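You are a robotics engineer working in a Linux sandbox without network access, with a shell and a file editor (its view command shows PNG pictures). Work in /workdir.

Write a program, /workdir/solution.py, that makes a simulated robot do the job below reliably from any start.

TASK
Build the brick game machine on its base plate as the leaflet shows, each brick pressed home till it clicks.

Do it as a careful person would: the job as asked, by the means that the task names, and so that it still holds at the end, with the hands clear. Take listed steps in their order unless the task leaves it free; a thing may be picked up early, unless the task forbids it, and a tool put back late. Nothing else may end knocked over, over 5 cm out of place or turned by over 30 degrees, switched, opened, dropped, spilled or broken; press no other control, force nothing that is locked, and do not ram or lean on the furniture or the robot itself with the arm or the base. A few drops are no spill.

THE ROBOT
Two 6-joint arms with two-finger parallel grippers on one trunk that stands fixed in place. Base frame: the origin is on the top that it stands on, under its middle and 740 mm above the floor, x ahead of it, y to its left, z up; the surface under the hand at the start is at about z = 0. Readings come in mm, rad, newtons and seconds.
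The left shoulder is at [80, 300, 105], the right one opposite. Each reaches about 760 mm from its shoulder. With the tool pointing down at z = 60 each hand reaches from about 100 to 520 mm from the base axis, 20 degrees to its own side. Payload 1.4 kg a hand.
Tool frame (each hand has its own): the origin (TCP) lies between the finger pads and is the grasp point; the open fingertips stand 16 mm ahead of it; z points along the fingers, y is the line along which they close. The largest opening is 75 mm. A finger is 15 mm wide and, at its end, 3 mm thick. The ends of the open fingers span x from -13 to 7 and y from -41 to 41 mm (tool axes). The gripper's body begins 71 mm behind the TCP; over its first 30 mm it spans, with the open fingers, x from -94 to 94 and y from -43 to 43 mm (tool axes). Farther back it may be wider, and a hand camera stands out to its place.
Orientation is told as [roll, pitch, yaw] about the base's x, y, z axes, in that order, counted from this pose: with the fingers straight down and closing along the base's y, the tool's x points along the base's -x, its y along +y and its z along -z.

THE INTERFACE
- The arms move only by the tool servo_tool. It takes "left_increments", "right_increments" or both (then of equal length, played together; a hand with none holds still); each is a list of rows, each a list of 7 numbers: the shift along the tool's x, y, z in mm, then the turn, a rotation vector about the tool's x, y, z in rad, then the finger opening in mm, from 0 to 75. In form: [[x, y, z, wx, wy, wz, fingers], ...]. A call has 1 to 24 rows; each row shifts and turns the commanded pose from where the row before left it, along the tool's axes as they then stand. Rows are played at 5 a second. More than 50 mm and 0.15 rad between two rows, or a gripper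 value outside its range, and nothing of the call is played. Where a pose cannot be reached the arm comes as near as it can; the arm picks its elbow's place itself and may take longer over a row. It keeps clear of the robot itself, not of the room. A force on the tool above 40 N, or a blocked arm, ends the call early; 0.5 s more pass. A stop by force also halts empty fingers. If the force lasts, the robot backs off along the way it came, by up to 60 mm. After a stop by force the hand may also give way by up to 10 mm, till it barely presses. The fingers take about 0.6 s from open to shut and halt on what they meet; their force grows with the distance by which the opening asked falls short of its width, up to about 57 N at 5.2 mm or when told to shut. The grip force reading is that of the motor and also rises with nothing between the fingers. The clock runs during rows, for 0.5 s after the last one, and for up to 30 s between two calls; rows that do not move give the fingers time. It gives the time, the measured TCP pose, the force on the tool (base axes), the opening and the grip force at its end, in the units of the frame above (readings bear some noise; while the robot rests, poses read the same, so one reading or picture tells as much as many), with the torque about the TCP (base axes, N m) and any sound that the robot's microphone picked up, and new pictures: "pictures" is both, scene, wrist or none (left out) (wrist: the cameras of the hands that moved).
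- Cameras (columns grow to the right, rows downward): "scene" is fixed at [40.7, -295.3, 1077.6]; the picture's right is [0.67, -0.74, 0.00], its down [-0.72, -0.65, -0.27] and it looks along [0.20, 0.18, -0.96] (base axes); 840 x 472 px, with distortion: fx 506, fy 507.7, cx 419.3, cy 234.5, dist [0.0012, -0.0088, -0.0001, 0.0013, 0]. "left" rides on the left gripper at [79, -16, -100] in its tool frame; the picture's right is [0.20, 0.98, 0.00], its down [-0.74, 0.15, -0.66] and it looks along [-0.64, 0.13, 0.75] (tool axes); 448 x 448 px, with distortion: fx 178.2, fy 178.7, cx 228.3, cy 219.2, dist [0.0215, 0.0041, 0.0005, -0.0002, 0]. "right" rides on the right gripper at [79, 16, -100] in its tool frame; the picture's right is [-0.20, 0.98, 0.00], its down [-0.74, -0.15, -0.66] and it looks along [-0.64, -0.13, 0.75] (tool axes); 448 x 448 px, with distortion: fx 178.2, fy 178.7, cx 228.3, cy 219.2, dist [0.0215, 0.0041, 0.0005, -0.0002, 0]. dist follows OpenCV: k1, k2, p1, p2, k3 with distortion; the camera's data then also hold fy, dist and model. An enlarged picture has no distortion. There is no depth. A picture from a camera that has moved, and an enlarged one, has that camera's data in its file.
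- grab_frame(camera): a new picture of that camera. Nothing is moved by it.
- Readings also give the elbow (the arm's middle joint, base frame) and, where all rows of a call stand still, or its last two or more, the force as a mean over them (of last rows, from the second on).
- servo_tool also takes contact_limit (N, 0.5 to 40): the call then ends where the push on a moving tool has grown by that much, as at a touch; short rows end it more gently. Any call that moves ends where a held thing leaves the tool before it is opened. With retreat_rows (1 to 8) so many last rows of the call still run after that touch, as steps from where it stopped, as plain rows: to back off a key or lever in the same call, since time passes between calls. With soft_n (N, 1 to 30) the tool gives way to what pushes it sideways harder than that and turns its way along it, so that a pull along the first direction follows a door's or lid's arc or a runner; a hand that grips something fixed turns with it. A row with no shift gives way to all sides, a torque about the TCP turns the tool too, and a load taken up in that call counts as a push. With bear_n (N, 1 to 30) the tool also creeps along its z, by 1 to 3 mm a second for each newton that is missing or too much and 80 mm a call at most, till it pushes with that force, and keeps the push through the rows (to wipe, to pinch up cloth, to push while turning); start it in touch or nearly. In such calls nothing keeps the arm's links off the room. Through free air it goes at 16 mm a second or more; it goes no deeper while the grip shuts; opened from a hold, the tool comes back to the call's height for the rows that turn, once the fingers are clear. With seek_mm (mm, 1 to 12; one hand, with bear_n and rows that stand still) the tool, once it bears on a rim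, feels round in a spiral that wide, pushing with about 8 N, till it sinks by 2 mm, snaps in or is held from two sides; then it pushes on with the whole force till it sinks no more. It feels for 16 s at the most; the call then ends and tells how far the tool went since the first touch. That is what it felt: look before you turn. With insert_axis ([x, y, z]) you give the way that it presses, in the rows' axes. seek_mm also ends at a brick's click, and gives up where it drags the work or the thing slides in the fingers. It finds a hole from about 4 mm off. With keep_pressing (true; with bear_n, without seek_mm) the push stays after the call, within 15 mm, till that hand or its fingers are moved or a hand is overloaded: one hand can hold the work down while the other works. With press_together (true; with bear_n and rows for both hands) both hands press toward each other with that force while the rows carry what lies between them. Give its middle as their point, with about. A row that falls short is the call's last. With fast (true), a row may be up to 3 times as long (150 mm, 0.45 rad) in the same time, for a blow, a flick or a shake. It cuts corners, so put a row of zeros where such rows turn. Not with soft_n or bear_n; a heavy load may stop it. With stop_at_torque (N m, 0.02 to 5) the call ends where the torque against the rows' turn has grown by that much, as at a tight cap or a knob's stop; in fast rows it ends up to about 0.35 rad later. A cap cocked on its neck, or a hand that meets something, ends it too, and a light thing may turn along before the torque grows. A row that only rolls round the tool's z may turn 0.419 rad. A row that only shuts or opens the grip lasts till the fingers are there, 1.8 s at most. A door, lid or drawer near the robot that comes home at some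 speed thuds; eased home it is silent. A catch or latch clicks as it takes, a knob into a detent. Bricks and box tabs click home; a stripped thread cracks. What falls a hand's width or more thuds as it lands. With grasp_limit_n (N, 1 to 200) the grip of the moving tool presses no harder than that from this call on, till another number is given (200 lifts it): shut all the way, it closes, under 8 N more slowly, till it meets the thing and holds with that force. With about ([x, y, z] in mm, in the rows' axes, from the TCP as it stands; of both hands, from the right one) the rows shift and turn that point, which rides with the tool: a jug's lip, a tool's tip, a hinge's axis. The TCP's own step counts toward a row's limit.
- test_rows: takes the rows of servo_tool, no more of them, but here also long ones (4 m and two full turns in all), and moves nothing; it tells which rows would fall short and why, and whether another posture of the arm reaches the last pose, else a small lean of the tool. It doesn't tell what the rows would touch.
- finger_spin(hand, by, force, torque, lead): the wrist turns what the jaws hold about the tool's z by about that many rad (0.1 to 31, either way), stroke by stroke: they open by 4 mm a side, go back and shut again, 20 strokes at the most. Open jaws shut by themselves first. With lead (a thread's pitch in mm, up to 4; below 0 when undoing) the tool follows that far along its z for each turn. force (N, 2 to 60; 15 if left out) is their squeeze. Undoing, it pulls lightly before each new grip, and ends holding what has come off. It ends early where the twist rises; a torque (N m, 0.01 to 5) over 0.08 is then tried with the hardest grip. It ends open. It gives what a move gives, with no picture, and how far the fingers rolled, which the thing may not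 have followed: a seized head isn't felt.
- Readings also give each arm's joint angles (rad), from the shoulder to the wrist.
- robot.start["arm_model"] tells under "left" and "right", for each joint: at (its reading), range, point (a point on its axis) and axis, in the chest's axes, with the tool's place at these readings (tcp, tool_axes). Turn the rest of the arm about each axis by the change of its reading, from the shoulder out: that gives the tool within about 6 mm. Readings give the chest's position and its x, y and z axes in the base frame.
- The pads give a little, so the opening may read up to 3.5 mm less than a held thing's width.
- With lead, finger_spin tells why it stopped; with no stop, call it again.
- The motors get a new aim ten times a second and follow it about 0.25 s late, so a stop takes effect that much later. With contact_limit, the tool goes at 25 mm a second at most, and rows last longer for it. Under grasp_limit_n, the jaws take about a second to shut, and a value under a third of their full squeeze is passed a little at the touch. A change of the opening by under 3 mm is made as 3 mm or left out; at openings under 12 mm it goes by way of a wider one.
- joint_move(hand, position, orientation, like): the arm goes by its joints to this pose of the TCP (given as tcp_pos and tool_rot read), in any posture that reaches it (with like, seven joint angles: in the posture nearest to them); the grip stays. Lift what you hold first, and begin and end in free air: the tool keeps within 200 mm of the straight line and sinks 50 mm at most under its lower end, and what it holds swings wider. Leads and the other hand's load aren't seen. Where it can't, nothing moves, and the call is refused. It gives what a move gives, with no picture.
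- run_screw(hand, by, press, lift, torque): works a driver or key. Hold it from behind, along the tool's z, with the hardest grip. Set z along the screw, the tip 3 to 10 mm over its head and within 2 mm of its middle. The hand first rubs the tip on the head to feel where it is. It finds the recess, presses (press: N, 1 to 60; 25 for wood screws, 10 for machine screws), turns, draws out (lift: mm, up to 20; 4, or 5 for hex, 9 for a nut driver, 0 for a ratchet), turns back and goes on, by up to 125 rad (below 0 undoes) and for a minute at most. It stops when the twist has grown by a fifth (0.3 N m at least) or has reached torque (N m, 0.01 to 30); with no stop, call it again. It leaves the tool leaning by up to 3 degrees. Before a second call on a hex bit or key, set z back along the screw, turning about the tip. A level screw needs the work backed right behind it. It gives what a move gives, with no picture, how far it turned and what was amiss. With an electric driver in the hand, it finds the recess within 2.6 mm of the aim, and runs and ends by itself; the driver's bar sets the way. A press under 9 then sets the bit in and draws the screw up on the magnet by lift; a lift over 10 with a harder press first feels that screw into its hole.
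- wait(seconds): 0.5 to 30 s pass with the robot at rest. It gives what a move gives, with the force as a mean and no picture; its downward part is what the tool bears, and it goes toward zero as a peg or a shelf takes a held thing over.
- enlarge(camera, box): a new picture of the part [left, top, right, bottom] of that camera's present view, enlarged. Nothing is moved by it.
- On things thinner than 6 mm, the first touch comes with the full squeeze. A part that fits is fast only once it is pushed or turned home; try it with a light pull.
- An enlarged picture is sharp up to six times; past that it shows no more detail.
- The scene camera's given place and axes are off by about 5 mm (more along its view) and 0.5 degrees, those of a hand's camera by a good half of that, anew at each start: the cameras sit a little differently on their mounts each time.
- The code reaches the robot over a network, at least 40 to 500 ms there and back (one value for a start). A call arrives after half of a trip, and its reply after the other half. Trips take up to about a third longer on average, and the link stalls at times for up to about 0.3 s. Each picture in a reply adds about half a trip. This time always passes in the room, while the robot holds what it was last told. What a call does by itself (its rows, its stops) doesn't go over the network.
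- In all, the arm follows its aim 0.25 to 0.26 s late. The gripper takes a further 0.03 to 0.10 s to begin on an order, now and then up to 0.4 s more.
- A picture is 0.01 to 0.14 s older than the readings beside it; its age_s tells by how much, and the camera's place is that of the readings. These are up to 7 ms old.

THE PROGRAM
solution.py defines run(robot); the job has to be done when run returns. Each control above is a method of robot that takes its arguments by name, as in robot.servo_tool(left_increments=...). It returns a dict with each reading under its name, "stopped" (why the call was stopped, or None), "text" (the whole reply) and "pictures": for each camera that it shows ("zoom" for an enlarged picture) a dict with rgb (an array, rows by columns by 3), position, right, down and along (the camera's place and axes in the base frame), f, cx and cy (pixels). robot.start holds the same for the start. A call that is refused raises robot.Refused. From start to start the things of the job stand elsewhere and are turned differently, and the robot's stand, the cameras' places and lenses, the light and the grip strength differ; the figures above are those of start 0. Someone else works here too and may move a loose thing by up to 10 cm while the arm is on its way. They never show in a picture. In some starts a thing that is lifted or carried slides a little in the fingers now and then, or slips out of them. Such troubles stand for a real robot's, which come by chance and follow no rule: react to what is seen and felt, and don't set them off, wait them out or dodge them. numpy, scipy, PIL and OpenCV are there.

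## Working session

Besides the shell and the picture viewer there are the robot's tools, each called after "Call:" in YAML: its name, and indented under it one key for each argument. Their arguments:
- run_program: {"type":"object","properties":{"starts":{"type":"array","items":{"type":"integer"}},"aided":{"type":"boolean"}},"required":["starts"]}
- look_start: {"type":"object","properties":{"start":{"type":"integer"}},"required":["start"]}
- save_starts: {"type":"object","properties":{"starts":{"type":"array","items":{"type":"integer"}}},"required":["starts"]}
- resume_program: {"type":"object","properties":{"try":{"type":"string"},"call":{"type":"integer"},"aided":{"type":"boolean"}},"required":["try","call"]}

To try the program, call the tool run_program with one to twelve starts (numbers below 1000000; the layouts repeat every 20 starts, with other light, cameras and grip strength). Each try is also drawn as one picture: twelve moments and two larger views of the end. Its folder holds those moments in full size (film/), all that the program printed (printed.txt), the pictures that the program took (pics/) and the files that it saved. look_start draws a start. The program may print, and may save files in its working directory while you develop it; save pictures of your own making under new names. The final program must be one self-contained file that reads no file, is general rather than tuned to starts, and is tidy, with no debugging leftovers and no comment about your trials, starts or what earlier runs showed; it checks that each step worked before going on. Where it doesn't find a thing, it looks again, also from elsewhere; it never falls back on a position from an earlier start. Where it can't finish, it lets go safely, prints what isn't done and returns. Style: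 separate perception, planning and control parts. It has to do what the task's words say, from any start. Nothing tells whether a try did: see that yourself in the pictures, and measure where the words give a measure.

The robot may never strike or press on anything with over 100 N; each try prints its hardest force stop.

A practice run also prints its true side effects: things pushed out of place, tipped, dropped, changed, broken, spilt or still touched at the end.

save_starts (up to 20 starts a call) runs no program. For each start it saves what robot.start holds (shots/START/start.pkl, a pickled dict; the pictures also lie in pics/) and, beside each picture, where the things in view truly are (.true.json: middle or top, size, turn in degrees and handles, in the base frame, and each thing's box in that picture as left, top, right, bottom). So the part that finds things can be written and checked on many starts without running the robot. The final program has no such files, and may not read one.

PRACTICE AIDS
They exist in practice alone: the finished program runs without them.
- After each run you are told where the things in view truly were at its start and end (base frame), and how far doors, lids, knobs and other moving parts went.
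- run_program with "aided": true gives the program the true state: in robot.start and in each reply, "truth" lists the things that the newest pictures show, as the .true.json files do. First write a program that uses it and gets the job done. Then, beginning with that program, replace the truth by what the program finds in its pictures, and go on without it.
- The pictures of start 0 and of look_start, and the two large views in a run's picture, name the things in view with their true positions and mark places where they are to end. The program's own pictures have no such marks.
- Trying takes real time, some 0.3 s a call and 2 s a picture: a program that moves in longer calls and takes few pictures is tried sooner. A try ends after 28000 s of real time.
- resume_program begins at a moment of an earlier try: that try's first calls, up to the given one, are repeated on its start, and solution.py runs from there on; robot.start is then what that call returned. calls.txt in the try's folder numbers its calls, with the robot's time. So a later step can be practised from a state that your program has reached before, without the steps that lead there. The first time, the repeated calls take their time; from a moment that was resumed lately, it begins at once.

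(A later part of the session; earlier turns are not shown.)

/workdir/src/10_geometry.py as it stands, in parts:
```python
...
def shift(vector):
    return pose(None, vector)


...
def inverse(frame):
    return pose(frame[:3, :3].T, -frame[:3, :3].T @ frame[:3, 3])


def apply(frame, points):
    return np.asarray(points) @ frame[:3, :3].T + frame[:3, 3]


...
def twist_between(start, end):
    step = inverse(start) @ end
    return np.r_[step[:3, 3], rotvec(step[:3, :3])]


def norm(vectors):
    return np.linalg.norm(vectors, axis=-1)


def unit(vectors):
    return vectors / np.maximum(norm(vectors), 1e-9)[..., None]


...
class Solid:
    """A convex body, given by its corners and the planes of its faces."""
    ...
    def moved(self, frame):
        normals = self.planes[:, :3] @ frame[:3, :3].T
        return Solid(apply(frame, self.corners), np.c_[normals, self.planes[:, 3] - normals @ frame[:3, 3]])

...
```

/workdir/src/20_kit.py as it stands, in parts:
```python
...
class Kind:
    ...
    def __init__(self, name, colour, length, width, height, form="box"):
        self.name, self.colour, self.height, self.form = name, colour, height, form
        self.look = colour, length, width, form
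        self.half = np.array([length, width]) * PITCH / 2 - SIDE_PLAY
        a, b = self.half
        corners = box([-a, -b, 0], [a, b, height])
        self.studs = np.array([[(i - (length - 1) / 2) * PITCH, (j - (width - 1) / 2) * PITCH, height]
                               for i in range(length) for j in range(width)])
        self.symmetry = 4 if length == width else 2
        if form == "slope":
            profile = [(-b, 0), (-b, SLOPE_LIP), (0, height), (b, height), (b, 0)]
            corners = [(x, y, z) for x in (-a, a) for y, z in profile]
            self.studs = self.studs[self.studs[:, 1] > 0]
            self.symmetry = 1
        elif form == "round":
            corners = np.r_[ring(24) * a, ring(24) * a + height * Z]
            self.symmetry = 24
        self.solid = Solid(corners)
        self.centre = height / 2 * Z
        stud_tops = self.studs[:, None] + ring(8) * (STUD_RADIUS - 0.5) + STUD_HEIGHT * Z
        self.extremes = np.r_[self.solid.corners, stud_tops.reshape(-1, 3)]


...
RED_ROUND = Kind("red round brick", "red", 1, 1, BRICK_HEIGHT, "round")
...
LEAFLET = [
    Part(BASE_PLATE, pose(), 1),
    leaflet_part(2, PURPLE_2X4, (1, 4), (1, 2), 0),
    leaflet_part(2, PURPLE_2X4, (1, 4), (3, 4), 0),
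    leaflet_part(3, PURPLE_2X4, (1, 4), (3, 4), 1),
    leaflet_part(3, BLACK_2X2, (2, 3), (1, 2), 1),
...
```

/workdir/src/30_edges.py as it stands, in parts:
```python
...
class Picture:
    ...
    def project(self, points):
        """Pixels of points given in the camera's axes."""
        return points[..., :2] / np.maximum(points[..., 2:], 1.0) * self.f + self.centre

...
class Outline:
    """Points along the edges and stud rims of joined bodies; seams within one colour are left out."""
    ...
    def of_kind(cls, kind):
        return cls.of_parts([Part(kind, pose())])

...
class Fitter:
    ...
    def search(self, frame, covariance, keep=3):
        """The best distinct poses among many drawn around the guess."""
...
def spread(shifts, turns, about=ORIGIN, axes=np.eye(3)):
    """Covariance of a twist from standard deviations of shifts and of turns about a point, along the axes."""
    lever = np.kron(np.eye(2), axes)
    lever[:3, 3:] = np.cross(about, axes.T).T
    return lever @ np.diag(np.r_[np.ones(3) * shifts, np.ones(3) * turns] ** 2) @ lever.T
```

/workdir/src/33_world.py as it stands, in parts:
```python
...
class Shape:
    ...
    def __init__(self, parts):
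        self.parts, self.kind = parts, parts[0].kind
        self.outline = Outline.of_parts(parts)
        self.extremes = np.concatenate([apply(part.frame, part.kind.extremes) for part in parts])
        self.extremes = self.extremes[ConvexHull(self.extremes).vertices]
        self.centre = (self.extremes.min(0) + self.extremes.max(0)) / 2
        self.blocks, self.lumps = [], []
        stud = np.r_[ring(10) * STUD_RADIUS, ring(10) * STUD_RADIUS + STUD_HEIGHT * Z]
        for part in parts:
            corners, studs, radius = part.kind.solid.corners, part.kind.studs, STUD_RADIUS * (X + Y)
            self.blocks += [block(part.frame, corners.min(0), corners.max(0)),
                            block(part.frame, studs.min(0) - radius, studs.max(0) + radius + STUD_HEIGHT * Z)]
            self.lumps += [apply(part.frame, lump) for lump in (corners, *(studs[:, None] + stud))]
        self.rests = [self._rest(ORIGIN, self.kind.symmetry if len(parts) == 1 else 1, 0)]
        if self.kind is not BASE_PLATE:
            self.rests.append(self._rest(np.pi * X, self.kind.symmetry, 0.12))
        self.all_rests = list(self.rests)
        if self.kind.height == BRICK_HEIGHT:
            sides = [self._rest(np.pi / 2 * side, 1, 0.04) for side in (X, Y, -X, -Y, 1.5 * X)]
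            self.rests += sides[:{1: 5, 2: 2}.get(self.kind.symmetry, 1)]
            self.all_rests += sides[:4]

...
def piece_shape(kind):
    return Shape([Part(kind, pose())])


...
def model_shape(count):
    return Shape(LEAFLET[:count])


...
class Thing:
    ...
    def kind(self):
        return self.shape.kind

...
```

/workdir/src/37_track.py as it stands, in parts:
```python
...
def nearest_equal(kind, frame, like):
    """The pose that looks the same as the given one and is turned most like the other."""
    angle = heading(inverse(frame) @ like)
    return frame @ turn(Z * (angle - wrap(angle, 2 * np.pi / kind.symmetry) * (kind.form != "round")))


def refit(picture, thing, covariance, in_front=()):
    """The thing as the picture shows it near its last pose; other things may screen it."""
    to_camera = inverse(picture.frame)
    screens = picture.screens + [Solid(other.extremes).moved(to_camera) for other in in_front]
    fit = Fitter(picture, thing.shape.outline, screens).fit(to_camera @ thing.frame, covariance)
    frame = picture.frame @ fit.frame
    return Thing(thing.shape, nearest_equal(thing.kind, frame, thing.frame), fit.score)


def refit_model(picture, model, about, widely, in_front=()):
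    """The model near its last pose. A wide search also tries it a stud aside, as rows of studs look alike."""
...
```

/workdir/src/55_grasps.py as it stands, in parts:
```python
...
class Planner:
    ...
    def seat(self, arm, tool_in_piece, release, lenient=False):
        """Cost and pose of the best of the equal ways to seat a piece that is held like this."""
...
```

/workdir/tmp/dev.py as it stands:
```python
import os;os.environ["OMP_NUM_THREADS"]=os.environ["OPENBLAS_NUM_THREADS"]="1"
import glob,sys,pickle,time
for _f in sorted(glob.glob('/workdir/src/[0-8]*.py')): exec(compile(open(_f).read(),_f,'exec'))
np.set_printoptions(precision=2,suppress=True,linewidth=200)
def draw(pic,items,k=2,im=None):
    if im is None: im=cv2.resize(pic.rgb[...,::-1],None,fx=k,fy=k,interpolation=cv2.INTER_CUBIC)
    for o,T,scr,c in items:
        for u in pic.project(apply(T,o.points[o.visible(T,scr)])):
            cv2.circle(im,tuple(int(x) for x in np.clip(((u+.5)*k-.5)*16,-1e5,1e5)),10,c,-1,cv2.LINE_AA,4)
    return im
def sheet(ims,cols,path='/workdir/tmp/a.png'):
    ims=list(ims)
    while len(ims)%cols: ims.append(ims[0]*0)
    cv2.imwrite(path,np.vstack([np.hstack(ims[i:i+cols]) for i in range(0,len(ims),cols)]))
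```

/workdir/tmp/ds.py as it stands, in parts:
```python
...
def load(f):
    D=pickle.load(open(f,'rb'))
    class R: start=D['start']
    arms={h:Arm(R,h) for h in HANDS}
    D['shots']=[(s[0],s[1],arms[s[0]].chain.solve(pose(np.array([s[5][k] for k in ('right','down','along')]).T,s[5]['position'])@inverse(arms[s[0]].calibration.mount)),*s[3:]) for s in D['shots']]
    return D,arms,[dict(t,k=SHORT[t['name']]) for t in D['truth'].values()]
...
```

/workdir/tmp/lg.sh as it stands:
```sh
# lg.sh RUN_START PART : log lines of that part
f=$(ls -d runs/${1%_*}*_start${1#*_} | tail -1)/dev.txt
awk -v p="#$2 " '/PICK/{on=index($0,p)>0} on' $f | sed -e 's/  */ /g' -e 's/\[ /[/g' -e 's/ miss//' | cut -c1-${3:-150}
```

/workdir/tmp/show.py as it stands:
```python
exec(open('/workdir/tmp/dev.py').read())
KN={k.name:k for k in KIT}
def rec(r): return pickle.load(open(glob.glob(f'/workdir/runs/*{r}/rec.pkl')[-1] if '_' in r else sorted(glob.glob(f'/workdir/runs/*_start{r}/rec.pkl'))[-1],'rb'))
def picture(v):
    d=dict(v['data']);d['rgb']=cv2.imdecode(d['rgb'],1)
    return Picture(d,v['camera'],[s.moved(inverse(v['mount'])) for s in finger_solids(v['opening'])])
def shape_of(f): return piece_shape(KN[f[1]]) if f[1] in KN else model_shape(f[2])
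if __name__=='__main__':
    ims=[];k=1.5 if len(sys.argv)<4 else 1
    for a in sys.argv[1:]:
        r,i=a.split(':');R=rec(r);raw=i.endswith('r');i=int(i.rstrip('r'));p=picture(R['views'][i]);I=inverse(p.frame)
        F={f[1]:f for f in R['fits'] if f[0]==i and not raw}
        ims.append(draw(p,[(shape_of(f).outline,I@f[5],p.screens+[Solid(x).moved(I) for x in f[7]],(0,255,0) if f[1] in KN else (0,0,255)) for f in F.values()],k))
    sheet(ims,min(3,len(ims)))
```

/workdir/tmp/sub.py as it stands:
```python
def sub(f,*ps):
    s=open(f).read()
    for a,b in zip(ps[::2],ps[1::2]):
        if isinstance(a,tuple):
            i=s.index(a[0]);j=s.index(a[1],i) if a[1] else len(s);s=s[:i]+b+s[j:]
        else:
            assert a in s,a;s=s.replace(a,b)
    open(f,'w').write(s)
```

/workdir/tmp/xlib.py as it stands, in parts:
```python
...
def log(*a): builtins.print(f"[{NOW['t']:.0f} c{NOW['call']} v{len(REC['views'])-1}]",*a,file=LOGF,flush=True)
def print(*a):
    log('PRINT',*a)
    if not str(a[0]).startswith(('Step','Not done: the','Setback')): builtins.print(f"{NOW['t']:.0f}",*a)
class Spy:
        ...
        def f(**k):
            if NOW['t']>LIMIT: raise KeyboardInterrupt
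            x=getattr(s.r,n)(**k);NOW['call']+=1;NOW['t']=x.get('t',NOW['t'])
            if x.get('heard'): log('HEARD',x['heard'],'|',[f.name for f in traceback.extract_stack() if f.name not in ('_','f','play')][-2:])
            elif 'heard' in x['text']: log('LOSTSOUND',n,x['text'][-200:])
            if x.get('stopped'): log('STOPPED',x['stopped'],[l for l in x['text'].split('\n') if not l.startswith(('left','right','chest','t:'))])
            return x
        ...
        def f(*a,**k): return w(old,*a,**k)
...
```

```bash
cd /workdir && cat > tmp/lp.sh <<'EOF'
# lp.sh RUN_START PART : pick line + last landing look + pushes
sh tmp/lg.sh $1 $2 400 | awk '/ land /{l=$0;next} /found|grasp err|appro|PRINT Step/{next} {if(l!=""){print l;l=""} print}' | sed -e 's/^\[[0-9]* //' -e 's/ W \[[^]]*\]//' -e 's/ d-\?[0-9.]*$//' -e "s/ | \['/ /;s/', '/ /;s/'\]//" -e 's/PICK #[0-9]* [a-z0-9 ]*/PICK /' | cut -c1-${3:-110}
EOF
for s in 201 206 209; do echo == $s; sh tmp/lp.sh 027_$s 12 | grep -v tip | tail -7;  sh tmp/lp.sh 027_$s 13 | grep -v -e tip -e FINGER | tail -13; done
```

```text
== 201
c986 v277] PICK [154. 88. 8.] y138 t1 s0.87 right cost 4.7 facing 3 pitch -0.15 studs True None
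c1011 v283] held 24.1 0.64 [0.23 -2.28 0.16 0.81 0.16 -0.52]
c1032 v293] land 0 [0.21 0.28 3.17 0.91 -0.19 0.45] 0.70 0.65 F [-5.8 0.5 2.1] [-0.7 -0.3]
c1033 v293] HEARD click clicks press
c1034 v294] push 5 [0.16 0.21 0.3 -0.47 -0.55 0.51] 0.68 0.64 F [-5.2 -1.1 5.1] [-0.8 -0.2]
c1036 v295] run 0 [0.19 0.22 0.28 -0.54 -0.7 0.51] 0.69 0.64 F [3.4 1.1 0.5] [-0.7 -0.1]
c1040 v295] SEATED white 1x2 plate click True
c1040 v295] PICK [255. -262. 18.] y5 t1 s0.86 right cost 1.7 facing 14 pitch -0.15 studs False None
c1058 v299] held 14.2 0.63 [-0.25 0.47 2.25 -0.26 -0.4 0. ]
c1071 v305] land 0 [-0.58 -0.61 2.92 0.55 0.95 -3.54] 0.63 0.65 F [-4.8 -0.4 -0.5] [-0.7 0.1]
c1073 v306] push 5 [-0.57 -0.67 2.91 0.35 1.07 -3.54] 0.63 0.64 F [-4.7 -0.2 4.6] [-0.7 0.1]
c1074 v306] HEARD pop clicks press
c1075 v307] push 9.4 [-0.57 -0.68 2.88 0.61 1.15 -3.63] 0.62 0.64 F [-5.4 -1.5 9.6] [-0.7 -0.1]
c1077 v308] run 0 [-0.62 -0.66 2.91 0.57 1.17 -3.62] 0.63 0.63 F [0.3 1.1 -1.4] [-0.7 0.1]
c1082 v308] SEATED red round brick click False
== 206
c802 v256] held 24.2 0.70 [-0.56 0.1 1.48 -0.02 -0.42 0.19]
c821 v265] land 0 [-0. -0.44 3.43 -0.66 -0.66 -0.33] 0.73 0.66 F [-0.5 -3.1 2.9] [0.1 -0.5]
c823 v266] push 5 [-0.01 -0.24 2.01 -1.13 -0.91 -0.32] 0.74 0.69 F [-0.1 -1.5 5.2] [0.1 -0.2]
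c824 v266] HEARD click clicks press
c825 v267] push 11.8 [-0.07 -0.22 0.28 0.27 -1.16 -0.29] 0.72 0.68 F [0.1 -2.9 11.9] [0.1 -0.4]
c827 v268] run 0 [-0.07 -0.2 0.22 0.38 -1.26 -0.37] 0.72 0.67 F [1.9 -0.2 2.8] [0.1 -0.2]
c831 v268] SEATED white 1x2 plate click True
c900 v282] held 14.2 0.64 [-0.15 0.72 0.84 -0.46 -0.24 0. ]
c911 v287] land 0 [-0.54 0.09 2.5 -1. 0.32 1.38] 0.65 0.62 F [-0.5 -2.4 2.2] [-0.3 -0.4]
c913 v288] push 5 [-0.57 0.12 2.54 -0.88 0.35 1.36] 0.65 0.63 F [-0.6 -2.8 7.1] [-0.3 -0.5]
c915 v289] push 9.4 [-0.57 0.12 2.57 -0.83 0.37 1.33] 0.66 0.62 F [0.6 -2.7 12.4] [-0.3 -0.5]
c917 v290] push 14.4 [-0.56 0.09 2.56 -0.97 0.26 1.38] 0.65 0.62 F [-1.1 -2.5 16.9] [-0.3 -0.6]
c918 v290] HEARD pop, pop clicks press
c920 v292] obser 19.4 [-22.34 -22.27 -25.89 -7.38 2.79 2.2 ] 0.69 0.54 F [0.6 -0.9 1.7] [-0.3 -0.8]
c920 v292] push 0 [-22.34 -22.27 -25.89 -7.38 2.79 2.2 ] 0.69 0.54 F [0.6 -0.9 1.7] [-0.3 -0.8]
c923 v294] obser 0 [-22.88 -21.95 -25.87 -7.35 2.69 2.32] 0.71 0.54 F [3.9 1. 0.9] [-0.3 -0.7]
c923 v294] run 0 [-22.88 -21.95 -25.87 -7.35 2.69 2.32] 0.71 0.54 F [3.9 1. 0.9] [-0.3 -0.7]
c927 v294] SEATED red round brick click False
c929 v295] PRINT Setback: the model is not where it was
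c929 v295] find_model
== 209
c739 v225] held 24.1 0.64 [0.11 0.31 1.31 0.11 2.09 0.71]
c756 v233] land 0 [0.22 0.57 4.17 0.02 -0.02 -0.87] 0.71 0.61 F [-2. 3.1 3. ] [0.8 0. ]
c758 v234] push 5 [0.24 0.56 4.15 -0.1 -0.03 -0.84] 0.73 0.61 F [-1.3 3.7 7.1] [0.7 -0. ]
c759 v234] HEARD click clicks press
c760 v235] push 11.8 [0.18 -0.6 -0.35 4.4 0.18 0.42] 0.72 0.56 F [-1.4 2.5 12.3] [0.7 -0.1]
c762 v236] run 0 [0.15 -0.64 -0.32 4.69 0.44 0.51] 0.71 0.55 F [3.2 -3.2 1.8] [0.8 0.2]
c767 v236] SEATED white 1x2 plate click True
c767 v236] PICK [134. 146. 13.] y2 t1 s0.90 left cost 1.6 facing 11 pitch -0.15 studs False None
c778 v239] held 14.2 0.59 [-0.1 0.13 -1.09 -0.24 -0.03 -0. ]
c791 v244] land 0 [-0.2 0.68 3.31 0.3 0.13 -2.22] 0.57 0.52 F [-1.8 1.2 2. ] [1. 0.6]
c793 v245] push 5 [-0.21 0.64 3.29 0.25 0.24 -2.22] 0.55 0.52 F [1.9 -0.8 8.1] [0.9 0.5]
c795 v246] push 9.4 [-0.22 0.66 3.27 0.23 0.11 -2.24] 0.53 0.51 F [1.4 0.1 11.5] [1. 0.4]
c830 v259] land 0 [-0.3 0.23 3.59 -0.18 0.79 -0.42] 0.58 0.52 F [-1.3 2.4 0.9] [0.7 0.6]
c832 v260] push 5 [-0.35 -0.08 1.15 -0.06 0.83 -0.55] 0.57 0.52 F [1.1 -1.2 6.2] [0.8 0.6]
c834 v261] push 9.4 [-0.19 -0.15 -0.13 0.09 0.48 -0.53] 0.54 0.51 F [-1.6 1.6 8.4] [0.7 0.4]
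c836 v262] push 9.4 [-0.08 -0.19 -0.15 -0.07 -0.77 -0.42] 0.56 0.50 F [4.7 -3. 10.5] [0.7 0.6]
c838 v263] push 9.4 [-0.04 -0.17 -0.1 -0.07 -0.79 -0.65] 0.57 0.51 F [-5.5 4.7 5.5] [0.9 0.4]
c840 v264] push 9.4 [0.01 -0.1 -0.04 -0.1 -0.43 -0.87] 0.56 0.50 F [-6.3 4.3 4.1] [0.8 0.4]
c842 v265] run 0 [-0.04 -0.17 -0.03 -0.25 -0.48 -0.88] 0.56 0.51 F [2.9 -2.2 1.8] [0.7 0.7]
c847 v265] SEATED red round brick click False
```

```bash
cd /workdir && for s in 203 201; do echo == $s; sh tmp/lp.sh 027_$s 10 | awk '/ tip /{l=$0;next}{if(l!=""){print l;l=""} print}' | head -24; done; grep -c LOSTSOUND runs/027*/dev.txt | cut -d: -f2 | xargs
```

```text
== 203
c575 v188] PICK [186. 147. 14.] y72 t0 s0.91 left cost 3.2 facing 3 pitch -0.30 studs False None
c587 v191] held 62.7 0.77 [-0.2 -0.54 0.52 0.54 0.1 0.07]
c598 v194] land 0 [3.47 -23.18 1.22 -21.73 -1.58 1.56] 0.55 0.73 F [-3.2 3. -0.4] [-0.1 -0.4]
c601 v195] push 5 [1.74 -21.12 3.19 -22.14 -0.03 0.07] 0.56 0.73 F [-7.9 6.2 -2.3] [-0. -0.6]
c603 v196] push 5 [2.21 -20.16 2.64 -19.62 -0.79 0.74] 0.53 0.74 F [-8.3 6. -0.6] [0. -0.7]
c605 v197] push 5 [0.21 -25.77 13.83 -53.7 1.69 -0.98] 0.57 0.75 F [-8.2 7.4 -1.6] [0. -0.6]
c616 v200] land 0 [-44.24 -81.86 -50.83 -35.43 21.54 16.28] 0.43 0.65 F [-5. 4.1 0.2] [0.1 -0.6]
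c619 v201] push 5 [-43.73 -80.75 -53.3 -34.58 21.15 16.3 ] 0.45 0.66 F [-4.7 2.4 3.6] [-0.1 -0.5]
c621 v202] push 5 [-43.65 -80.91 -53.21 -35.15 21.05 16.44] 0.45 0.66 F [1.3 1.3 8.5] [-0.1 -0.3]
c623 v203] push 5 [-44.74 -78.95 -54.43 -27.55 22.08 14.94] 0.60 0.65 F [4.4 -1.1 8.5] [-0.1 -0.3]
c625 v204] run 0 [-46.39 -85.79 -44.32 -35.74 22.24 16.35] 0.52 0.68 F [-4.7 2. 0.1] [-0. -0.7]
c629 v204] SEATED purple 1x4 brick click False
c646 v205] tip 24.0 F [-3.7 2.8 22.8] [-6.7 17.9 59.8]
c652 v205] FINGERTIP purple 1x4 brick [0. 24. 87.] False
c667 v206] tip 24.0 F [0.6 -0.2 23.9] [-20.3 20. 62.4]
c672 v206] FINGERTIP purple 1x4 brick [-16. 24. 87.] False
c685 v207] tip 24.0 F [-1.6 1.6 23.6] [10.2 18. 61.5]
c689 v207] FINGERTIP purple 1x4 brick [16. 24. 87.] False
c703 v208] tip 34.0 F [-1.8 0. 33.7] [-3.4 -2.8 73.1]
c707 v208] FINGERTIP teal sloped brick [0. 0. 87.] False
c722 v209] tip 34.0 F [-0.2 0.5 35.5] [-17.7 -3.6 71.9]
c728 v209] FINGERTIP teal sloped brick [-16. 0. 87.] False
== 201
c668 v219] PICK [103. -475. 15.] y79 t0 s0.79 right cost 2.8 facing 3 pitch -0.15 studs False None
c687 v224] held 62.6 0.77 [0.13 -0.54 -1.75 0.34 -0.16 -0.28]
c699 v228] land 0 [0.22 -0.08 2.94 -0.33 -0.44 0.39] 0.58 0.64 F [-6.3 -0.3 -0.3] [-0.9 -0.5]
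c702 v229] push 11.6 [0.22 -0.07 -0.16 0.53 -0.55 0.48] 0.59 0.65 F [-4.7 0.1 14.1] [-1. -0.7]
c704 v230] push 16.6 [0.15 -0.04 -0.2 0.67 -0.3 0.23] 0.59 0.66 F [-2.6 0.2 17.6] [-1. -0.7]
c706 v231] push 16.6 [-0.02 1.83 -0.65 5.54 -0. -0.17] 0.54 0.66 F [4.7 1.2 17.5] [-0.8 -0.6]
c708 v232] push 16.6 [0.03 1.19 -0.33 2.5 0. -0.18] 0.61 0.66 F [5.2 2.3 18.4] [-1. -0.6]
c709 v232] HEARD pop, pop clicks press
c710 v233] push 16.6 [-0.09 0.72 -0.03 0.7 0.31 -0.38] 0.66 0.66 F [5.2 2.9 18.2] [-1. -0.6]
c712 v234] run 0 [-0.07 0.71 0.05 0.44 0.37 -0.46] 0.64 0.66 F [2.6 3. 1.2] [-0.8 -0.4]
c718 v234] SEATED purple 1x4 brick click False
c728 v235] tip 9.0 F [-4.7 -0.2 8.6] [1.8 23.5 85.9]
c729 v235] HEARD click press_with_fingertips press
c729 v235] tip 14.0 F [-5.3 -0.9 13.3] [1.8 24.1 85.2]
c734 v235] FINGERTIP purple 1x4 brick [0. 24. 87.] True
c747 v236] tip 24.0 F [-3. -0.4 24.2] [-16. 22.9 81.3]
c751 v236] FINGERTIP purple 1x4 brick [-16. 24. 87.] False
c763 v237] tip 24.0 F [-4.6 0.1 24. ] [15.4 22.4 82.2]
c768 v237] FINGERTIP purple 1x4 brick [16. 24. 87.] False
c783 v238] tip 34.0 F [-7.3 -0.3 31.8] [1.5 -2.3 74.4]
c787 v238] FINGERTIP teal sloped brick [0. 0. 87.] False
c804 v239] tip 34.0 F [-4.2 0.5 33.2] [-14.7 -2.8 73.7]
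c808 v239] FINGERTIP teal sloped brick [-16. 0. 87.] False
0 0 0 0 0 0 0 0 0 0 0 0
```

```bash
cd /workdir && for s in 209 208 203 207; do echo == $s; sh tmp/lp.sh 027_$s 13 | sed -n '3,$p' | awk '/FINGERTIP/{exit} {print}' | tail -$([ $s = 209 ] && echo 5 || echo 15) | cut -c1-84; done; python3 tmp/show.py 203:192 203:193 203:194
```

```text
== 209
c847 v265] SEATED red round brick click False
c858 v266] tip 3.0 F [0.8 -0.1 3.9] [-23. -40.6 91.6]
c859 v266] tip 4.5 F [-1.2 2.5 4.7] [-22.8 -40.6 91. ]
c860 v266] HEARD click press_with_fingertips press
c860 v266] tip 6.0 F [-0.3 0.6 7. ] [-22.7 -42.1 90.4]
== 208
c787 v233] land 0 [-0.03 0.11 2.72 0.62 0.36 3.69] 0.60 0.57 F [-2.4 -3.8 2. ] [0.1 
c788 v233] HEARD click clicks press
c789 v234] push 5 [0.07 0.18 0.4 1.08 -0.11 3.7 ] 0.52 0.55 F [-1.1 -2.4 4.8] [0.1 -
c791 v235] run 0 [0.16 0.3 0.42 1.44 -0.29 3.69] 0.54 0.56 F [1.7 -0.7 1.3] [-0.1 -0
c795 v235] SEATED red round brick click True
== 203
c898 v260] land 0 [-0.07 -0.35 3.53 0.64 0.08 2.4 ] 0.55 0.68 F [-2.5 3.8 0.6] [0.4 
c900 v261] push 5 [-0.28 -0.87 1.71 0.72 -0.3 2.48] 0.59 0.69 F [-2.9 1.7 3.4] [0.3 
c902 v262] push 9.4 [-0.32 -1.03 -1.27 0.47 -0.05 2.43] 0.57 0.69 F [-0.3 -0.8 10.1]
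c904 v263] push 14.4 [-0.35 -1.05 -1.36 -0.47 0.14 2.23] 0.62 0.66 F [-1.8 2. 13.2] 
c906 v264] push 14.4 [-0.4 -1.06 -1.49 -0.86 0.21 1.94] 0.59 0.64 F [-5.1 4.5 9.4] [
c908 v265] push 14.4 [-0.42 -0.98 -1.6 -0.45 0.22 1.83] 0.62 0.65 F [-5.4 5.1 9.4] [
c910 v266] push 14.4 [-0.43 -0.96 -1.61 0.47 -0.13 1.84] 0.61 0.65 F [-5. 5.8 10.1] 
c912 v267] run 0 [-0.47 -1. -1.64 0.38 -0.13 1.87] 0.66 0.64 F [1.4 -2.2 1.6] [0.5 0
c918 v267] SEATED red round brick click False
c926 v268] tip 3.0 F [-2.4 3. 2.6] [-24.6 -39.4 93.2]
c927 v268] tip 4.5 F [-0.7 1.5 3.6] [-24.8 -39.3 93. ]
c928 v268] tip 6.0 F [0.6 0.5 5.4] [-24.8 -39.5 92.7]
c929 v268] tip 7.5 F [-2.8 3. 6.1] [-24.9 -39.6 92.4]
c930 v268] HEARD click press_with_fingertips press
c930 v268] tip 9.0 F [-2.2 3.7 5.8] [-24.1 -40.4 91.6]
== 207
c776 v236] push 9.4 [-0.17 0.05 2.63 0.72 0.48 -0.64] 0.62 0.66 F [-2.2 2. 8.3] [-0.
c778 v237] push 14.4 [-0.18 0. 2.6 0.63 0.46 -0.65] 0.58 0.65 F [-4.1 1.3 13.5] [-0.
c780 v238] push 19.4 [-0.14 0.03 2.58 0.63 0.53 -0.66] 0.60 0.66 F [-3. 1.4 20. ] [-
c782 v239] push 24.4 [-0.17 -0.01 2.62 0.58 0.75 -0.64] 0.56 0.65 F [-3.7 2. 22.7] [
c784 v240] push 24.4 [-0.19 0.04 2.53 0.46 0.27 -0.65] 0.61 0.65 F [2.9 -2.4 23.3] [
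c786 v241] push 24.4 [-0.11 0.01 2.49 -0.01 -0.6 -0.64] 0.61 0.66 F [3.4 -3.6 24.1] 
c788 v242] push 24.4 [-0.14 0.04 2.5 0.44 0.63 -0.57] 0.61 0.64 F [-5.4 0.8 21.2] [-
c790 v243] run 0 [-0.11 -0.01 2.43 0.38 0.67 -0.55] 0.59 0.64 F [2.2 -2.5 2.9] [0.2 
c791 v243] HEARD thud let_go grip
c796 v243] SEATED red round brick click False
c804 v244] tip 3.0 F [-3.2 1.7 -0.1] [-23.8 -40.7 87.9]
c805 v244] tip 4.5 F [-1.7 2. 0.7] [-24.3 -41. 80.3]
c806 v244] tip 6.0 F [-2.3 1.7 2.2] [-24.5 -41.2 73. ]
c807 v244] tip 7.5 F [-5.1 2.9 6.4] [-24.3 -41.1 72.1]
c808 v244] tip 9.0 F [-5.6 4.1 7.8] [-24.5 -41.2 71.3]
```

View /workdir/tmp/a.png

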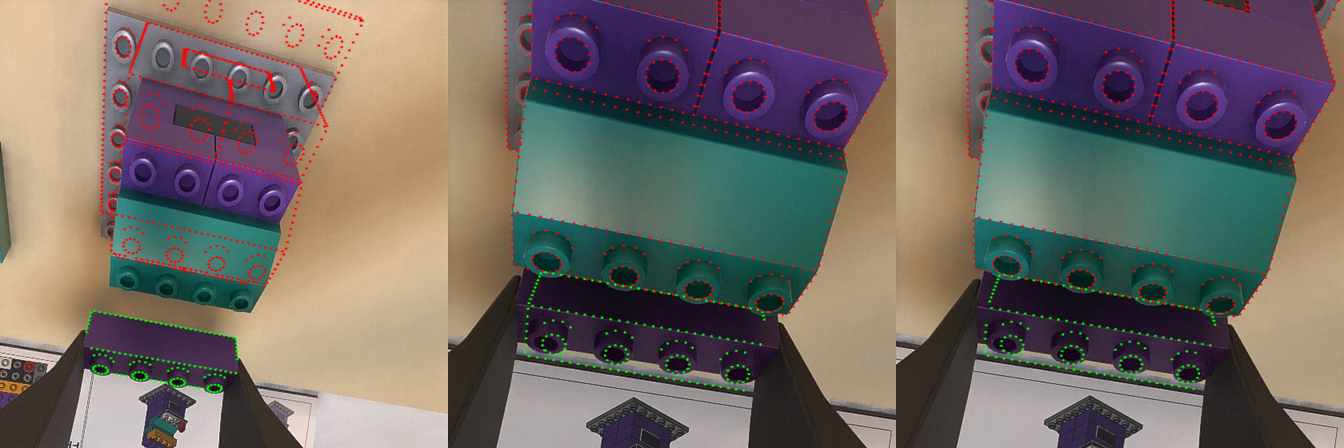

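```bash
cd /workdir && cat > tmp/t.py <<'EOF'
import sys;sys.argv=sys.argv[:1];__name__='x'
exec(open('/workdir/tmp/show.py').read())
ims=[]
for r,v,z in (('201',306,4.1),('206',288,4.1),('207',236,4.1),('209',245,4.1),('209',259,4.1),('208',233,4.1),('203',260,4.1),('203',263,0),('208',234,0),('209',264,0)):
    R=rec(r);F={f[1]:f for f in R['fits'] if f[0]==v};M=F['grey base plate'][5]@LEAFLET[13].frame;P=inverse(M)@F['red round brick'][5]
    e=(inverse(M)@R['views'][v]['camera'])[:3,3];c=apply(P,10*Z);d=unit(c-e);t=(z-P[2,3])/d[2]
    print(r,v,z,'raw',P[:3,3],'slid',P[:3,3]+t*d,round(t,2),'tilt',P[:2,2]*57)
    if (r,v) in (('207',236),('203',263),('208',234)):
        p=picture(R['views'][v]);T=inverse(p.frame)@M@shift(t*d)@P;u=(p.project(apply(T,10*Z))*3).astype(int)
        im=np.pad(draw(p,[(Outline.of_kind(RED_ROUND),T,p.screens,(0,255,0))],3),((220,220),(220,220),(0,0)))
        ims.append((255*(im[u[1]:u[1]+440,u[0]+20:u[0]+420]/255)**.7).astype(np.uint8))
sheet(ims,3)
EOF
python3 tmp/t.py
```

```text
201 306 4.1 raw [ 0.86 -0.25  2.87] slid [ 0.25 -1.16  4.1 ] -1.65 tilt [-0.05  1.12]
206 288 4.1 raw [-0.23 -0.63  2.73] slid [ 0.53 -1.69  4.1 ] -1.89 tilt [-0.68  0.65]
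207 236 4.1 raw [ 0.1  -0.01  2.36] slid [-1.22 -0.84  4.1 ] -2.34 tilt [0.85 0.17]
209 245 4.1 raw [ 0.19 -0.75  3.42] slid [ 0.05 -1.33  4.1 ] -0.9 tilt [-0.23  0.25]
209 259 4.1 raw [0.45 0.46 2.8 ] slid [ 0.2  -0.66  4.1 ] -1.74 tilt [-0.79 -0.18]
208 233 4.1 raw [ 0.02 -0.11  2.61] slid [1.41 1.12 4.1 ] -2.37 tilt [-0.7  -0.12]
203 260 4.1 raw [0.2  0.3  3.52] slid [-0.1  -0.15  4.1 ] -0.79 tilt [0.16 0.63]
203 263 0 raw [ 0.79  0.92 -1.47] slid [ 0.06 -0.19  0.  ] -1.98 tilt [-0.3  -0.39]
208 234 0 raw [ 0.26 -0.02  0.53] slid [-0.23 -0.46  0.  ] 0.84 tilt [-0.97  0.48]
209 264 0 raw [ 0.13  0.73 -0.77] slid [-0.02  0.08  0.  ] -1.02 tilt [ 0.43 -0.1 ]
```

View /workdir/tmp/a.png

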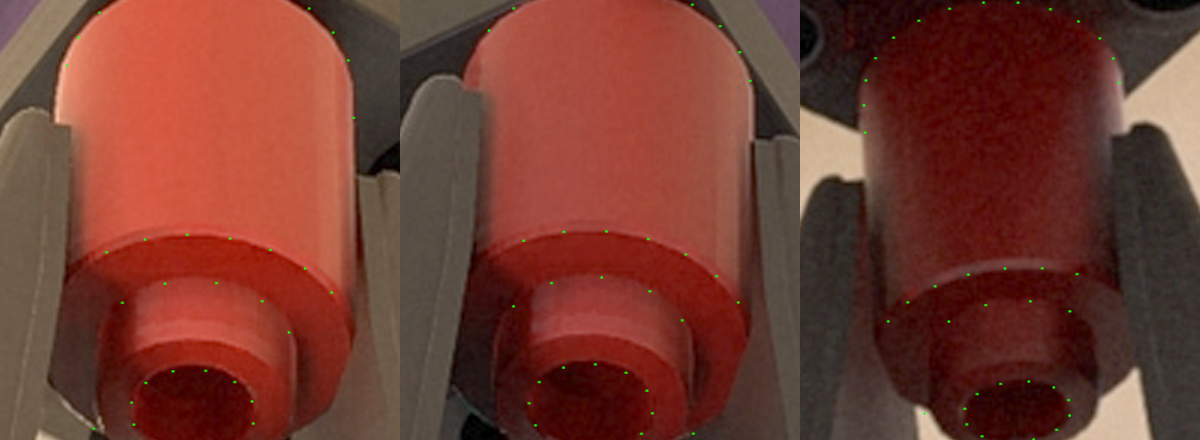

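```bash
cd /workdir && cat > tmp/seated.py <<'EOF'
# collects views in which the held piece is seated (clicked) -> tmp/seated.pkl
import sys,re;A=sys.argv[1:];sys.argv=sys.argv[:1];__name__='x'
exec(open('/workdir/tmp/show.py').read())
out=[]
for d in sorted(sum((glob.glob(f'/workdir/runs/{a}*') for a in A),[])):
    R=pickle.load(open(d+'/rec.pkl','rb'));v=None
    for l in open(d+'/dev.txt'):
        if 'PICK' in l:n=int(re.search(r'#(\d+)',l)[1])
        if ' run 0 miss' in l:v=int(re.search(r' v(\d+)',l)[1])
        if 'SEATED' in l and 'True' in l:
            F=[f for f in R['fits'] if f[0]==v];m=max((f for f in F if f[1] not in KN),key=lambda f:f[6]);p=[f for f in F if f[1] in KN][-1]
            if norm((m[5]@LEAFLET[n].frame-p[5])[:3,3])<4: out.append((d[-3:],v,n,R['views'][v],m[5],p[5]))
pickle.dump(out,open('/workdir/tmp/seated.pkl','wb'));print(len(out))
EOF
cat > tmp/bias.py <<'EOF'
import sys,re,glob;A=sys.argv[1:];sys.argv=sys.argv[:1];__name__='x'
exec(open('/workdir/tmp/show.py').read())
if A:
    S=''.join(open(f).read() for f in sorted(glob.glob('/workdir/src/[0-3]*.py')))
    for a in A:
        x,y=a.split('=>');assert x in S,x;S=S.replace(x,y)
    exec(S)
res=collections.defaultdict(list)
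for r,v,n,V,M,P in pickle.load(open('/workdir/tmp/seated.pkl','rb')):
    p=picture(V);k=LEAFLET[n].kind;piece=Thing(piece_shape(k),nearest_equal(k,M@LEAFLET[n].frame,P))
    m=refit_model(p,Thing(model_shape(n),M),LEAFLET[n].frame[:3,3],False,[piece])
    s=refit(p,piece,spread(1,.02,k.centre),[m]);seat=nearest_equal(k,m.frame@LEAFLET[n].frame,P)
    e=s.frame[:3,3]-seat[:3,3];d=unit(s.centre-p.frame[:3,3]);h=unit(d*[1,1,0]);t=twist_between(seat,s.frame)
    res[k.name].append([e@d,e@h,e@np.cross(Z,h),e[2],norm(t[3:5])*57,s.score,m.score])
for k,x in res.items():print(f'{k:18}',len(x),np.mean(x,0),np.std(x,0)[:4])
x=np.concatenate(list(res.values()));print('rms',np.sqrt((x**2).mean(0)))
EOF
python3 - <<'EOF'
import sys;sys.path.insert(0,'/workdir/tmp')
from sub import sub
sub('src/37_track.py',"screens = picture.screens + [Solid(other.extremes).moved(to_camera) for other in in_front]","screens = picture.screens + [solid.moved(to_camera @ other.frame) for other in in_front for solid in other.shape.screens]")
sub('src/33_world.py',"        self.blocks, self.lumps = [], []\n","        self.screens = [Solid(part.kind.extremes).moved(part.frame) for part in parts[-6:]]\n        self.blocks, self.lumps = [], []\n")
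EOF
python3 tmp/seated.py 027; time python3 tmp/bias.py
```

```text
123
purple 2x4 brick   52 [-0.1  -0.05 -0.01  0.1   0.35  0.7   0.76] [0.41 0.34 0.08 0.27]
black 2x2 brick    12 [ 0.27  0.31  0.06 -0.08  0.39  0.66  0.73] [0.66 0.57 0.11 0.39]
purple 1x2 brick   19 [ 0.69  0.46  0.08 -0.51  0.69  0.7   0.69] [0.37 0.28 0.16 0.32]
black 2x4 plate    8 [ 0.22  0.16  0.04 -0.14  0.37  0.72  0.72] [0.26 0.22 0.07 0.16]
white 1x2 plate    5 [-0.33 -0.36  0.03  0.12  1.77  0.66  0.63] [0.24 0.16 0.15 0.33]
teal 2x4 brick     4 [ 0.56  0.4  -0.09 -0.39  0.5   0.72  0.61] [0.29 0.16 0.21 0.25]
yellow 2x4 brick   5 [ 0.29  0.4  -0.07  0.06  0.73  0.77  0.63] [0.6  0.59 0.13 0.22]
teal sloped brick  7 [-0.76 -0.64 -0.01  0.4   0.8   0.67  0.75] [0.47 0.47 0.09 0.15]
purple 1x4 brick   7 [ 0.35  0.16 -0.03 -0.33  0.92  0.84  0.7 ] [0.13 0.07 0.1  0.12]
purple 2x4 plate   3 [ 0.11  0.14 -0.02  0.04  0.4   0.69  0.63] [0.1  0.05 0.03 0.13]
red round brick    1 [ 0.27  0.49 -0.04  0.19  0.5   0.51  0.56] [0. 0. 0. 0.]
rms [0.57 0.46 0.12 0.37 0.74 0.71 0.72]
real	0m21.564s
user	0m20.367s
sys	0m1.264s
```

```bash
cd /workdir && sed -i "s/if 'SEATED' in l and 'True' in l:/if 'SEATED' in l and ('True' in l or n==13 and d[-3:] in('203','209')):/" tmp/seated.py && python3 tmp/seated.py 027; cat > tmp/b.sh <<'EOF'
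g=$1;shift
for a in "$@"; do echo "$a"; done | xargs -P2 -d'\n' -I{} sh -c "echo \"{} \$(python3 tmp/bias.py '{}' | grep -E '$g' | sed 's/  */ /g' | cut -d] -f1 | xargs)\""
EOF
sh tmp/b.sh slope 'SLOPE_LIP = 3.2=>SLOPE_LIP = 4.8' 'SLOPE_LIP = 3.2=>SLOPE_LIP = 5.6' 'SLOPE_LIP = 3.2=>SLOPE_LIP = 6.4' 'SLOPE_LIP = 3.2=>SLOPE_LIP = 7.2'; sh tmp/b.sh 'rms|red|purple 1x2' 'SIDE_PLAY = 0.3=>SIDE_PLAY = 0.3' 'SIDE_PLAY = 0.3=>SIDE_PLAY = 0.38' 'HOLE_RADIUS = 2.95=>HOLE_RADIUS = 2.8' 'HOLE_RADIUS = 2.95=>HOLE_RADIUS = 3.1' 'STUD_HEIGHT = 4.1=>STUD_HEIGHT = 3.9' 'STUD_RADIUS = 4.7=>STUD_RADIUS = 4.85'
```

```text
125
SLOPE_LIP = 3.2=>SLOPE_LIP = 4.8 teal sloped brick 7 [-0.62 -0.51 -0.04 0.35 0.83 0.59 0.75
SLOPE_LIP = 3.2=>SLOPE_LIP = 5.6 teal sloped brick 7 [-0.07 -0.03 -0.04 0.07 2.17 0.61 0.75
SLOPE_LIP = 3.2=>SLOPE_LIP = 6.4 teal sloped brick 7 [ 0.47 0.39 -0.08 -0.26 1.38 0.72 0.75
SLOPE_LIP = 3.2=>SLOPE_LIP = 7.2 teal sloped brick 7 [-0.42 -0.3 0.11 0.3 0.76 0.75 0.75
SIDE_PLAY = 0.3=>SIDE_PLAY = 0.38 purple 1x2 brick 19 [ 0.61 0.42 0.09 -0.44 0.65 0.7 0.7 red round brick 3 [ 0.96 0.76 -0.17 -0.57 0.46 0.52 0.56 rms [0.64 0.5 0.12 0.43 0.76 0.7 0.73
SIDE_PLAY = 0.3=>SIDE_PLAY = 0.3 purple 1x2 brick 19 [ 0.69 0.46 0.08 -0.51 0.69 0.7 0.69 red round brick 3 [ 1.01 0.72 -0.08 -0.68 0.48 0.5 0.57 rms [0.59 0.47 0.12 0.4 0.74 0.7 0.72
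HOLE_RADIUS = 2.95=>HOLE_RADIUS = 3.1 purple 1x2 brick 19 [-0.04 -0.23 0.02 -0.15 1.13 0.65 0.61 red round brick 3 [ 0.62 0.42 -0.08 -0.42 0.71 0.49 0.49 rms [0.7 0.57 0.13 0.46 0.89 0.62 0.65
HOLE_RADIUS = 2.95=>HOLE_RADIUS = 2.8 purple 1x2 brick 19 [ 0.51 0.47 0.02 -0.27 0.73 0.65 0.63 red round brick 3 [ 0.15 0.13 -0.12 -0.05 0.43 0.43 0.53 rms [0.55 0.48 0.11 0.33 0.75 0.69 0.68
STUD_RADIUS = 4.7=>STUD_RADIUS = 4.85 purple 1x2 brick 19 [ 0.81 0.52 0.03 -0.61 0.67 0.7 0.67 red round brick 3 [ 1.19 0.85 -0.07 -0.79 0.45 0.51 0.55 rms [0.64 0.5 0.11 0.45 0.76 0.7 0.71
STUD_HEIGHT = 4.1=>STUD_HEIGHT = 3.9 purple 1x2 brick 19 [ 0.25 0.15 0.06 -0.2 1.03 0.67 0.67 red round brick 3 [ 0.45 0.39 -0.26 -0.2 0.77 0.55 0.55 rms [0.62 0.54 0.15 0.4 0.91 0.67 0.7
```

```bash
cd /workdir && sed -i 's/SLOPE_LIP = 3.2/SLOPE_LIP = 6.9/' src/20_kit.py; sh tmp/b.sh slope 'SLOPE_LIP = 6.9=>SLOPE_LIP = 6.9' '(0, height), (b=>(0.4, height), (b' '(0, height), (b=>(-0.4, height), (b' 'SLOPE_LIP = 6.9=>SLOPE_LIP = 6.7'; sh tmp/b.sh 'rms|red|purple 1x2' 'HOLE_RADIUS + STUD_HEIGHT * Z=>2.88 + 4.0 * Z' 'HOLE_RADIUS = 2.95=>HOLE_RADIUS = 2.88' ; sh tmp/b.sh red 'ring(24) * a, ring(24) * a + =>ring(24) * 7.58, ring(24) * 7.58 + ' 'ring(24) * a, ring(24) * a + =>ring(24) * 7.65+.2*Z, ring(24) * 7.65 + '  'ring(24) * a, ring(24) * a + =>ring(24) * 7.65+.3*Z, ring(24) * 7.65 -.15*Z+ ' 'ring(24) * a, ring(24) * a + =>ring(24) * 7.7+.4*Z, ring(24) * 7.7 + '
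```

```text
(0, height), (b=>(0.4, height), (b teal sloped brick 7 [ 0.13 0.13 0. -0.06 0.46 0.71 0.75
SLOPE_LIP = 6.9=>SLOPE_LIP = 6.9 teal sloped brick 7 [-0.09 -0.04 0.04 0.08 0.54 0.78 0.75
(0, height), (b=>(-0.4, height), (b teal sloped brick 7 [-0.26 -0.17 0.06 0.2 0.73 0.73 0.75
SLOPE_LIP = 6.9=>SLOPE_LIP = 6.7 teal sloped brick 7 [ 0.15 0.14 -0.01 -0.06 0.83 0.77 0.75
HOLE_RADIUS = 2.95=>HOLE_RADIUS = 2.88 purple 1x2 brick 19 [ 0.65 0.51 0.05 -0.41 0.71 0.69 0.68 red round brick 3 [ 0.96 0.75 -0.25 -0.59 0.39 0.49 0.58 rms [0.55 0.47 0.11 0.35 0.74 0.72 0.72
HOLE_RADIUS + STUD_HEIGHT * Z=>2.88 + 4.0 * Z purple 1x2 brick 19 [ 0.44 0.36 0.05 -0.26 0.92 0.68 0.68 red round brick 3 [ 0.82 0.67 -0.26 -0.45 0.54 0.5 0.58 rms [0.52 0.46 0.12 0.33 0.8 0.71 0.72
ring(24) * a, ring(24) * a + =>ring(24) * 7.65+.2*Z, ring(24) * 7.65 +  red round brick 3 [ 0.89 0.61 0.09 -0.62 0.85 0.51 0.58
ring(24) * a, ring(24) * a + =>ring(24) * 7.58, ring(24) * 7.58 +  red round brick 3 [ 0.58 0.49 -0.1 -0.3 0.59 0.53 0.58
ring(24) * a, ring(24) * a + =>ring(24) * 7.65+.3*Z, ring(24) * 7.65 -.15*Z+  red round brick 3 [ 0.89 0.65 0.07 -0.59 0.95 0.49 0.58
ring(24) * a, ring(24) * a + =>ring(24) * 7.7+.4*Z, ring(24) * 7.7 +  red round brick 3 [ 1.02 0.71 -0.1 -0.7 0.45 0.5 0.58
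```

```bash
cd /workdir && sed -i 's/HOLE_RADIUS = 2.95/HOLE_RADIUS = 2.88/; s/^STUD_HEIGHT = 4.1/STUD_HEIGHT = 4.05/; s/corners = np.r_\[ring(24) \* a, ring(24) \* a + height \* Z\]/corners = np.concatenate([ring(24) * (a - 0.15) + level * Z for level in (0, height)])/' src/20_kit.py
sh tmp/lg.sh 027_202 9 | sed -n 1,8p | cut -c1-130;  sh tmp/lg.sh 027_202 6 | sed -n 3,8p | cut -c1-130; sh tmp/lg.sh 027_202 7 | sed -n 1,4p | cut -c1-130; sh tmp/lg.sh 027_202 8 | sed -n 1,4p | cut -c1-130; sh tmp/lg.sh 027_206 12 | sed -n 1,4p | cut -c1-130;sh tmp/lg.sh 027_213 6 | sed -n 1,5p | cut -c1-130; sh tmp/lg.sh 027_205 4 | sed -n 1,2p | cut -c1-130; sh tmp/lg.sh 027_208 15 | sed -n 1,3p | cut -c1-130; sh tmp/lg.sh 027_217 13 | sed -n 1,5p | cut -c1-130
```

```text
[745 c645 v183] PICK #9 teal sloped brick [463. -386. 21.] y-161 t1 s0.92 right cost 2.7 facing 1 pitch -0.30 studs False None
[752 c648 v184] found ['teal sloped brick [462. -387. 20.] y-161 t1 s0.91']
[785 c684 v188] grasp err [-7.84 7.9 -10.15 -1. -0.83 0.73] pulses 28 s0.67
[786 c685 v188] PRINT Setback: the fingers closed to 0 mm on the teal sloped brick
[791 c689 v188] PICK #9 teal sloped brick [464. -388. 20.] y-161 t1 s0.92 right cost 3.8 facing 1 pitch -0.30 studs False None
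[792 c691 v189] found ['teal sloped brick [463. -390. 20.] y-161 t1 s0.91']
[826 c727 v193] grasp err [-10.98 10.63 -12.25 -1.11 -0.99 0.94] pulses 28 s0.67
[827 c728 v193] PRINT Setback: the fingers closed to 0 mm on the teal sloped brick
[432 c348 v120] grasp err [0.51 -0.49 1. 0.43 0.57 -0.04] pulses 11 s0.86
[435 c350 v120] STOPPED stopped in row 1 (right hand): the held thing left the tool; the commanded pose is now the measured one ['
[435 c350 v120] PRINT Setback: the right arm was stopped: stopped in row 1 (right hand): the held thing left the tool; the command
[435 c350 v120] look_around
[441 c353 v121] found ['purple 1x4 brick [183. -380. 14.] y140 t1 s0.78', 'purple 1x2 brick [309. -428. 21.] y28 t0 s0.86', 'teal 
[441 c353 v121] PICK #6 purple 1x2 brick [309. -428. 21.] y28 t0 s0.86 right cost 6.3 facing 3 pitch -0.30 studs True None
[486 c394 v133] PICK #7 purple 2x4 brick [445. 301. 14.] y144 t12 s0.75 left cost 3.7 facing 3 pitch -0.45 studs False None
[493 c397 v134] found ['purple 2x4 brick [442. 300. 13.] y143 t11 s0.83']
[526 c433 v138] grasp err [-7.91 -14.43 -11.93 1.34 -0.67 0.11] pulses 28 s0.71
[527 c434 v138] PRINT Setback: the fingers closed to 0 mm on the purple 2x4 brick
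[638 c540 v159] PICK #8 purple 2x4 brick [266. 302. 10.] y-2 t1 s0.83 left cost 4.3 facing 1 pitch -0.45 studs False None
[644 c543 v160] found ['purple 2x4 brick [263. 304. 10.] y-3 t1 s0.77']
[678 c579 v164] grasp err [-5.23 -12.63 -11.84 1.13 -0.49 0.11] pulses 28 s0.56
[678 c580 v164] STOPPED stopped in row 1 (left hand): the force on the tool passed its limit at 40 N (the readings are from after 
[886 c722 v240] PICK #12 white 1x2 plate [197. 223. 15.] y167 t1 s0.84 left cost 12.7 facing 1 pitch -0.35 studs False [230. 40. 9
[897 c725 v241] found ['white 1x2 plate [195. 222. 14.] y166 t1 s0.70']
[908 c737 v243] grasp err [0.48 -0.6 -0.76 0.63 -0.14 0.02] pulses 6 s0.60
[910 c738 v243] PRINT Setback: the fingers closed to 0 mm on the white 1x2 plate
[524 c347 v115] PICK #6 purple 1x2 brick [198. -95. 5.] y-122 t89 s0.81 right cost 17.8 facing 1 pitch 0.87 studs False [150. 0. 0
[536 c350 v116] found ['purple 1x2 brick [203. -94. 12.] y58 t91 s0.85']
[536 c350 v116] PRINT Setback: the purple 1x2 brick does not lie as it was seen before
[536 c350 v116] PICK #6 purple 1x2 brick [203. -94. 12.] y58 t91 s0.85 right cost 18.1 facing 3 pitch -1.22 studs False [150. 0. 0
[544 c352 v117] found ['purple 1x2 brick [199. -93. 11.] y-122 t89 s0.82']
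[321 c203 v74] PICK #4 black 2x2 brick [505. 386. 14.] y1 t20 s0.76 left cost 12.0 facing 0 pitch -1.05 studs False [250. -60. 9.]
[335 c205 v75] found []
[1230 c873 v254] PICK #15 yellow 2x4 brick [464. -409. 21.] y66 t1 s0.91 right cost 1.9 facing 2 pitch -0.15 studs False None
[1237 c876 v255] found ['yellow 2x4 brick [467. -408. 20.] y66 t1 s0.92']
[1245 c882 v256] PRINT Setback: the yellow 2x4 brick was lost from sight
[1034 c893 v278] PICK #13 red round brick [208. 127. 5.] y-90 t90 s0.71 right cost 12.6 facing 4 pitch 0.70 studs False [150. -0. 
[1056 c895 v279] found ['red round brick [212. 127. 12.] y90 t91 s0.75']
[1056 c895 v279] PRINT Setback: the red round brick does not lie as it was seen before
[1061 c899 v279] PICK #13 red round brick [212. 127. 12.] y90 t91 s0.75 left cost 13.3 facing 12 pitch -1.05 studs False [150. 0. 
[1085 c902 v280] found ['red round brick [206. 126. 13.] y-90 t87 s0.78']
```

```bash
cd /workdir
sed -i "s/k=1.5 if len(sys.argv)<4 else 1/k=1.5 if len(sys.argv)<4 else 1 if len(sys.argv)<6 else .7/; s/sheet(ims,min(3,len(ims)))/sheet(ims,min(3 if k>.9 else 4,len(ims)))/; s/F={f\[1\]:f for f in R\['fits'\] if/F={f[1]:f for f in sorted(R['fits'],key=lambda f:f[6]) if/" tmp/show.py; python3 tmp/show.py 213:116 213:117 217:279 217:280 205:75 206:243 208:256 206:241
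```

```text
(no output)
```

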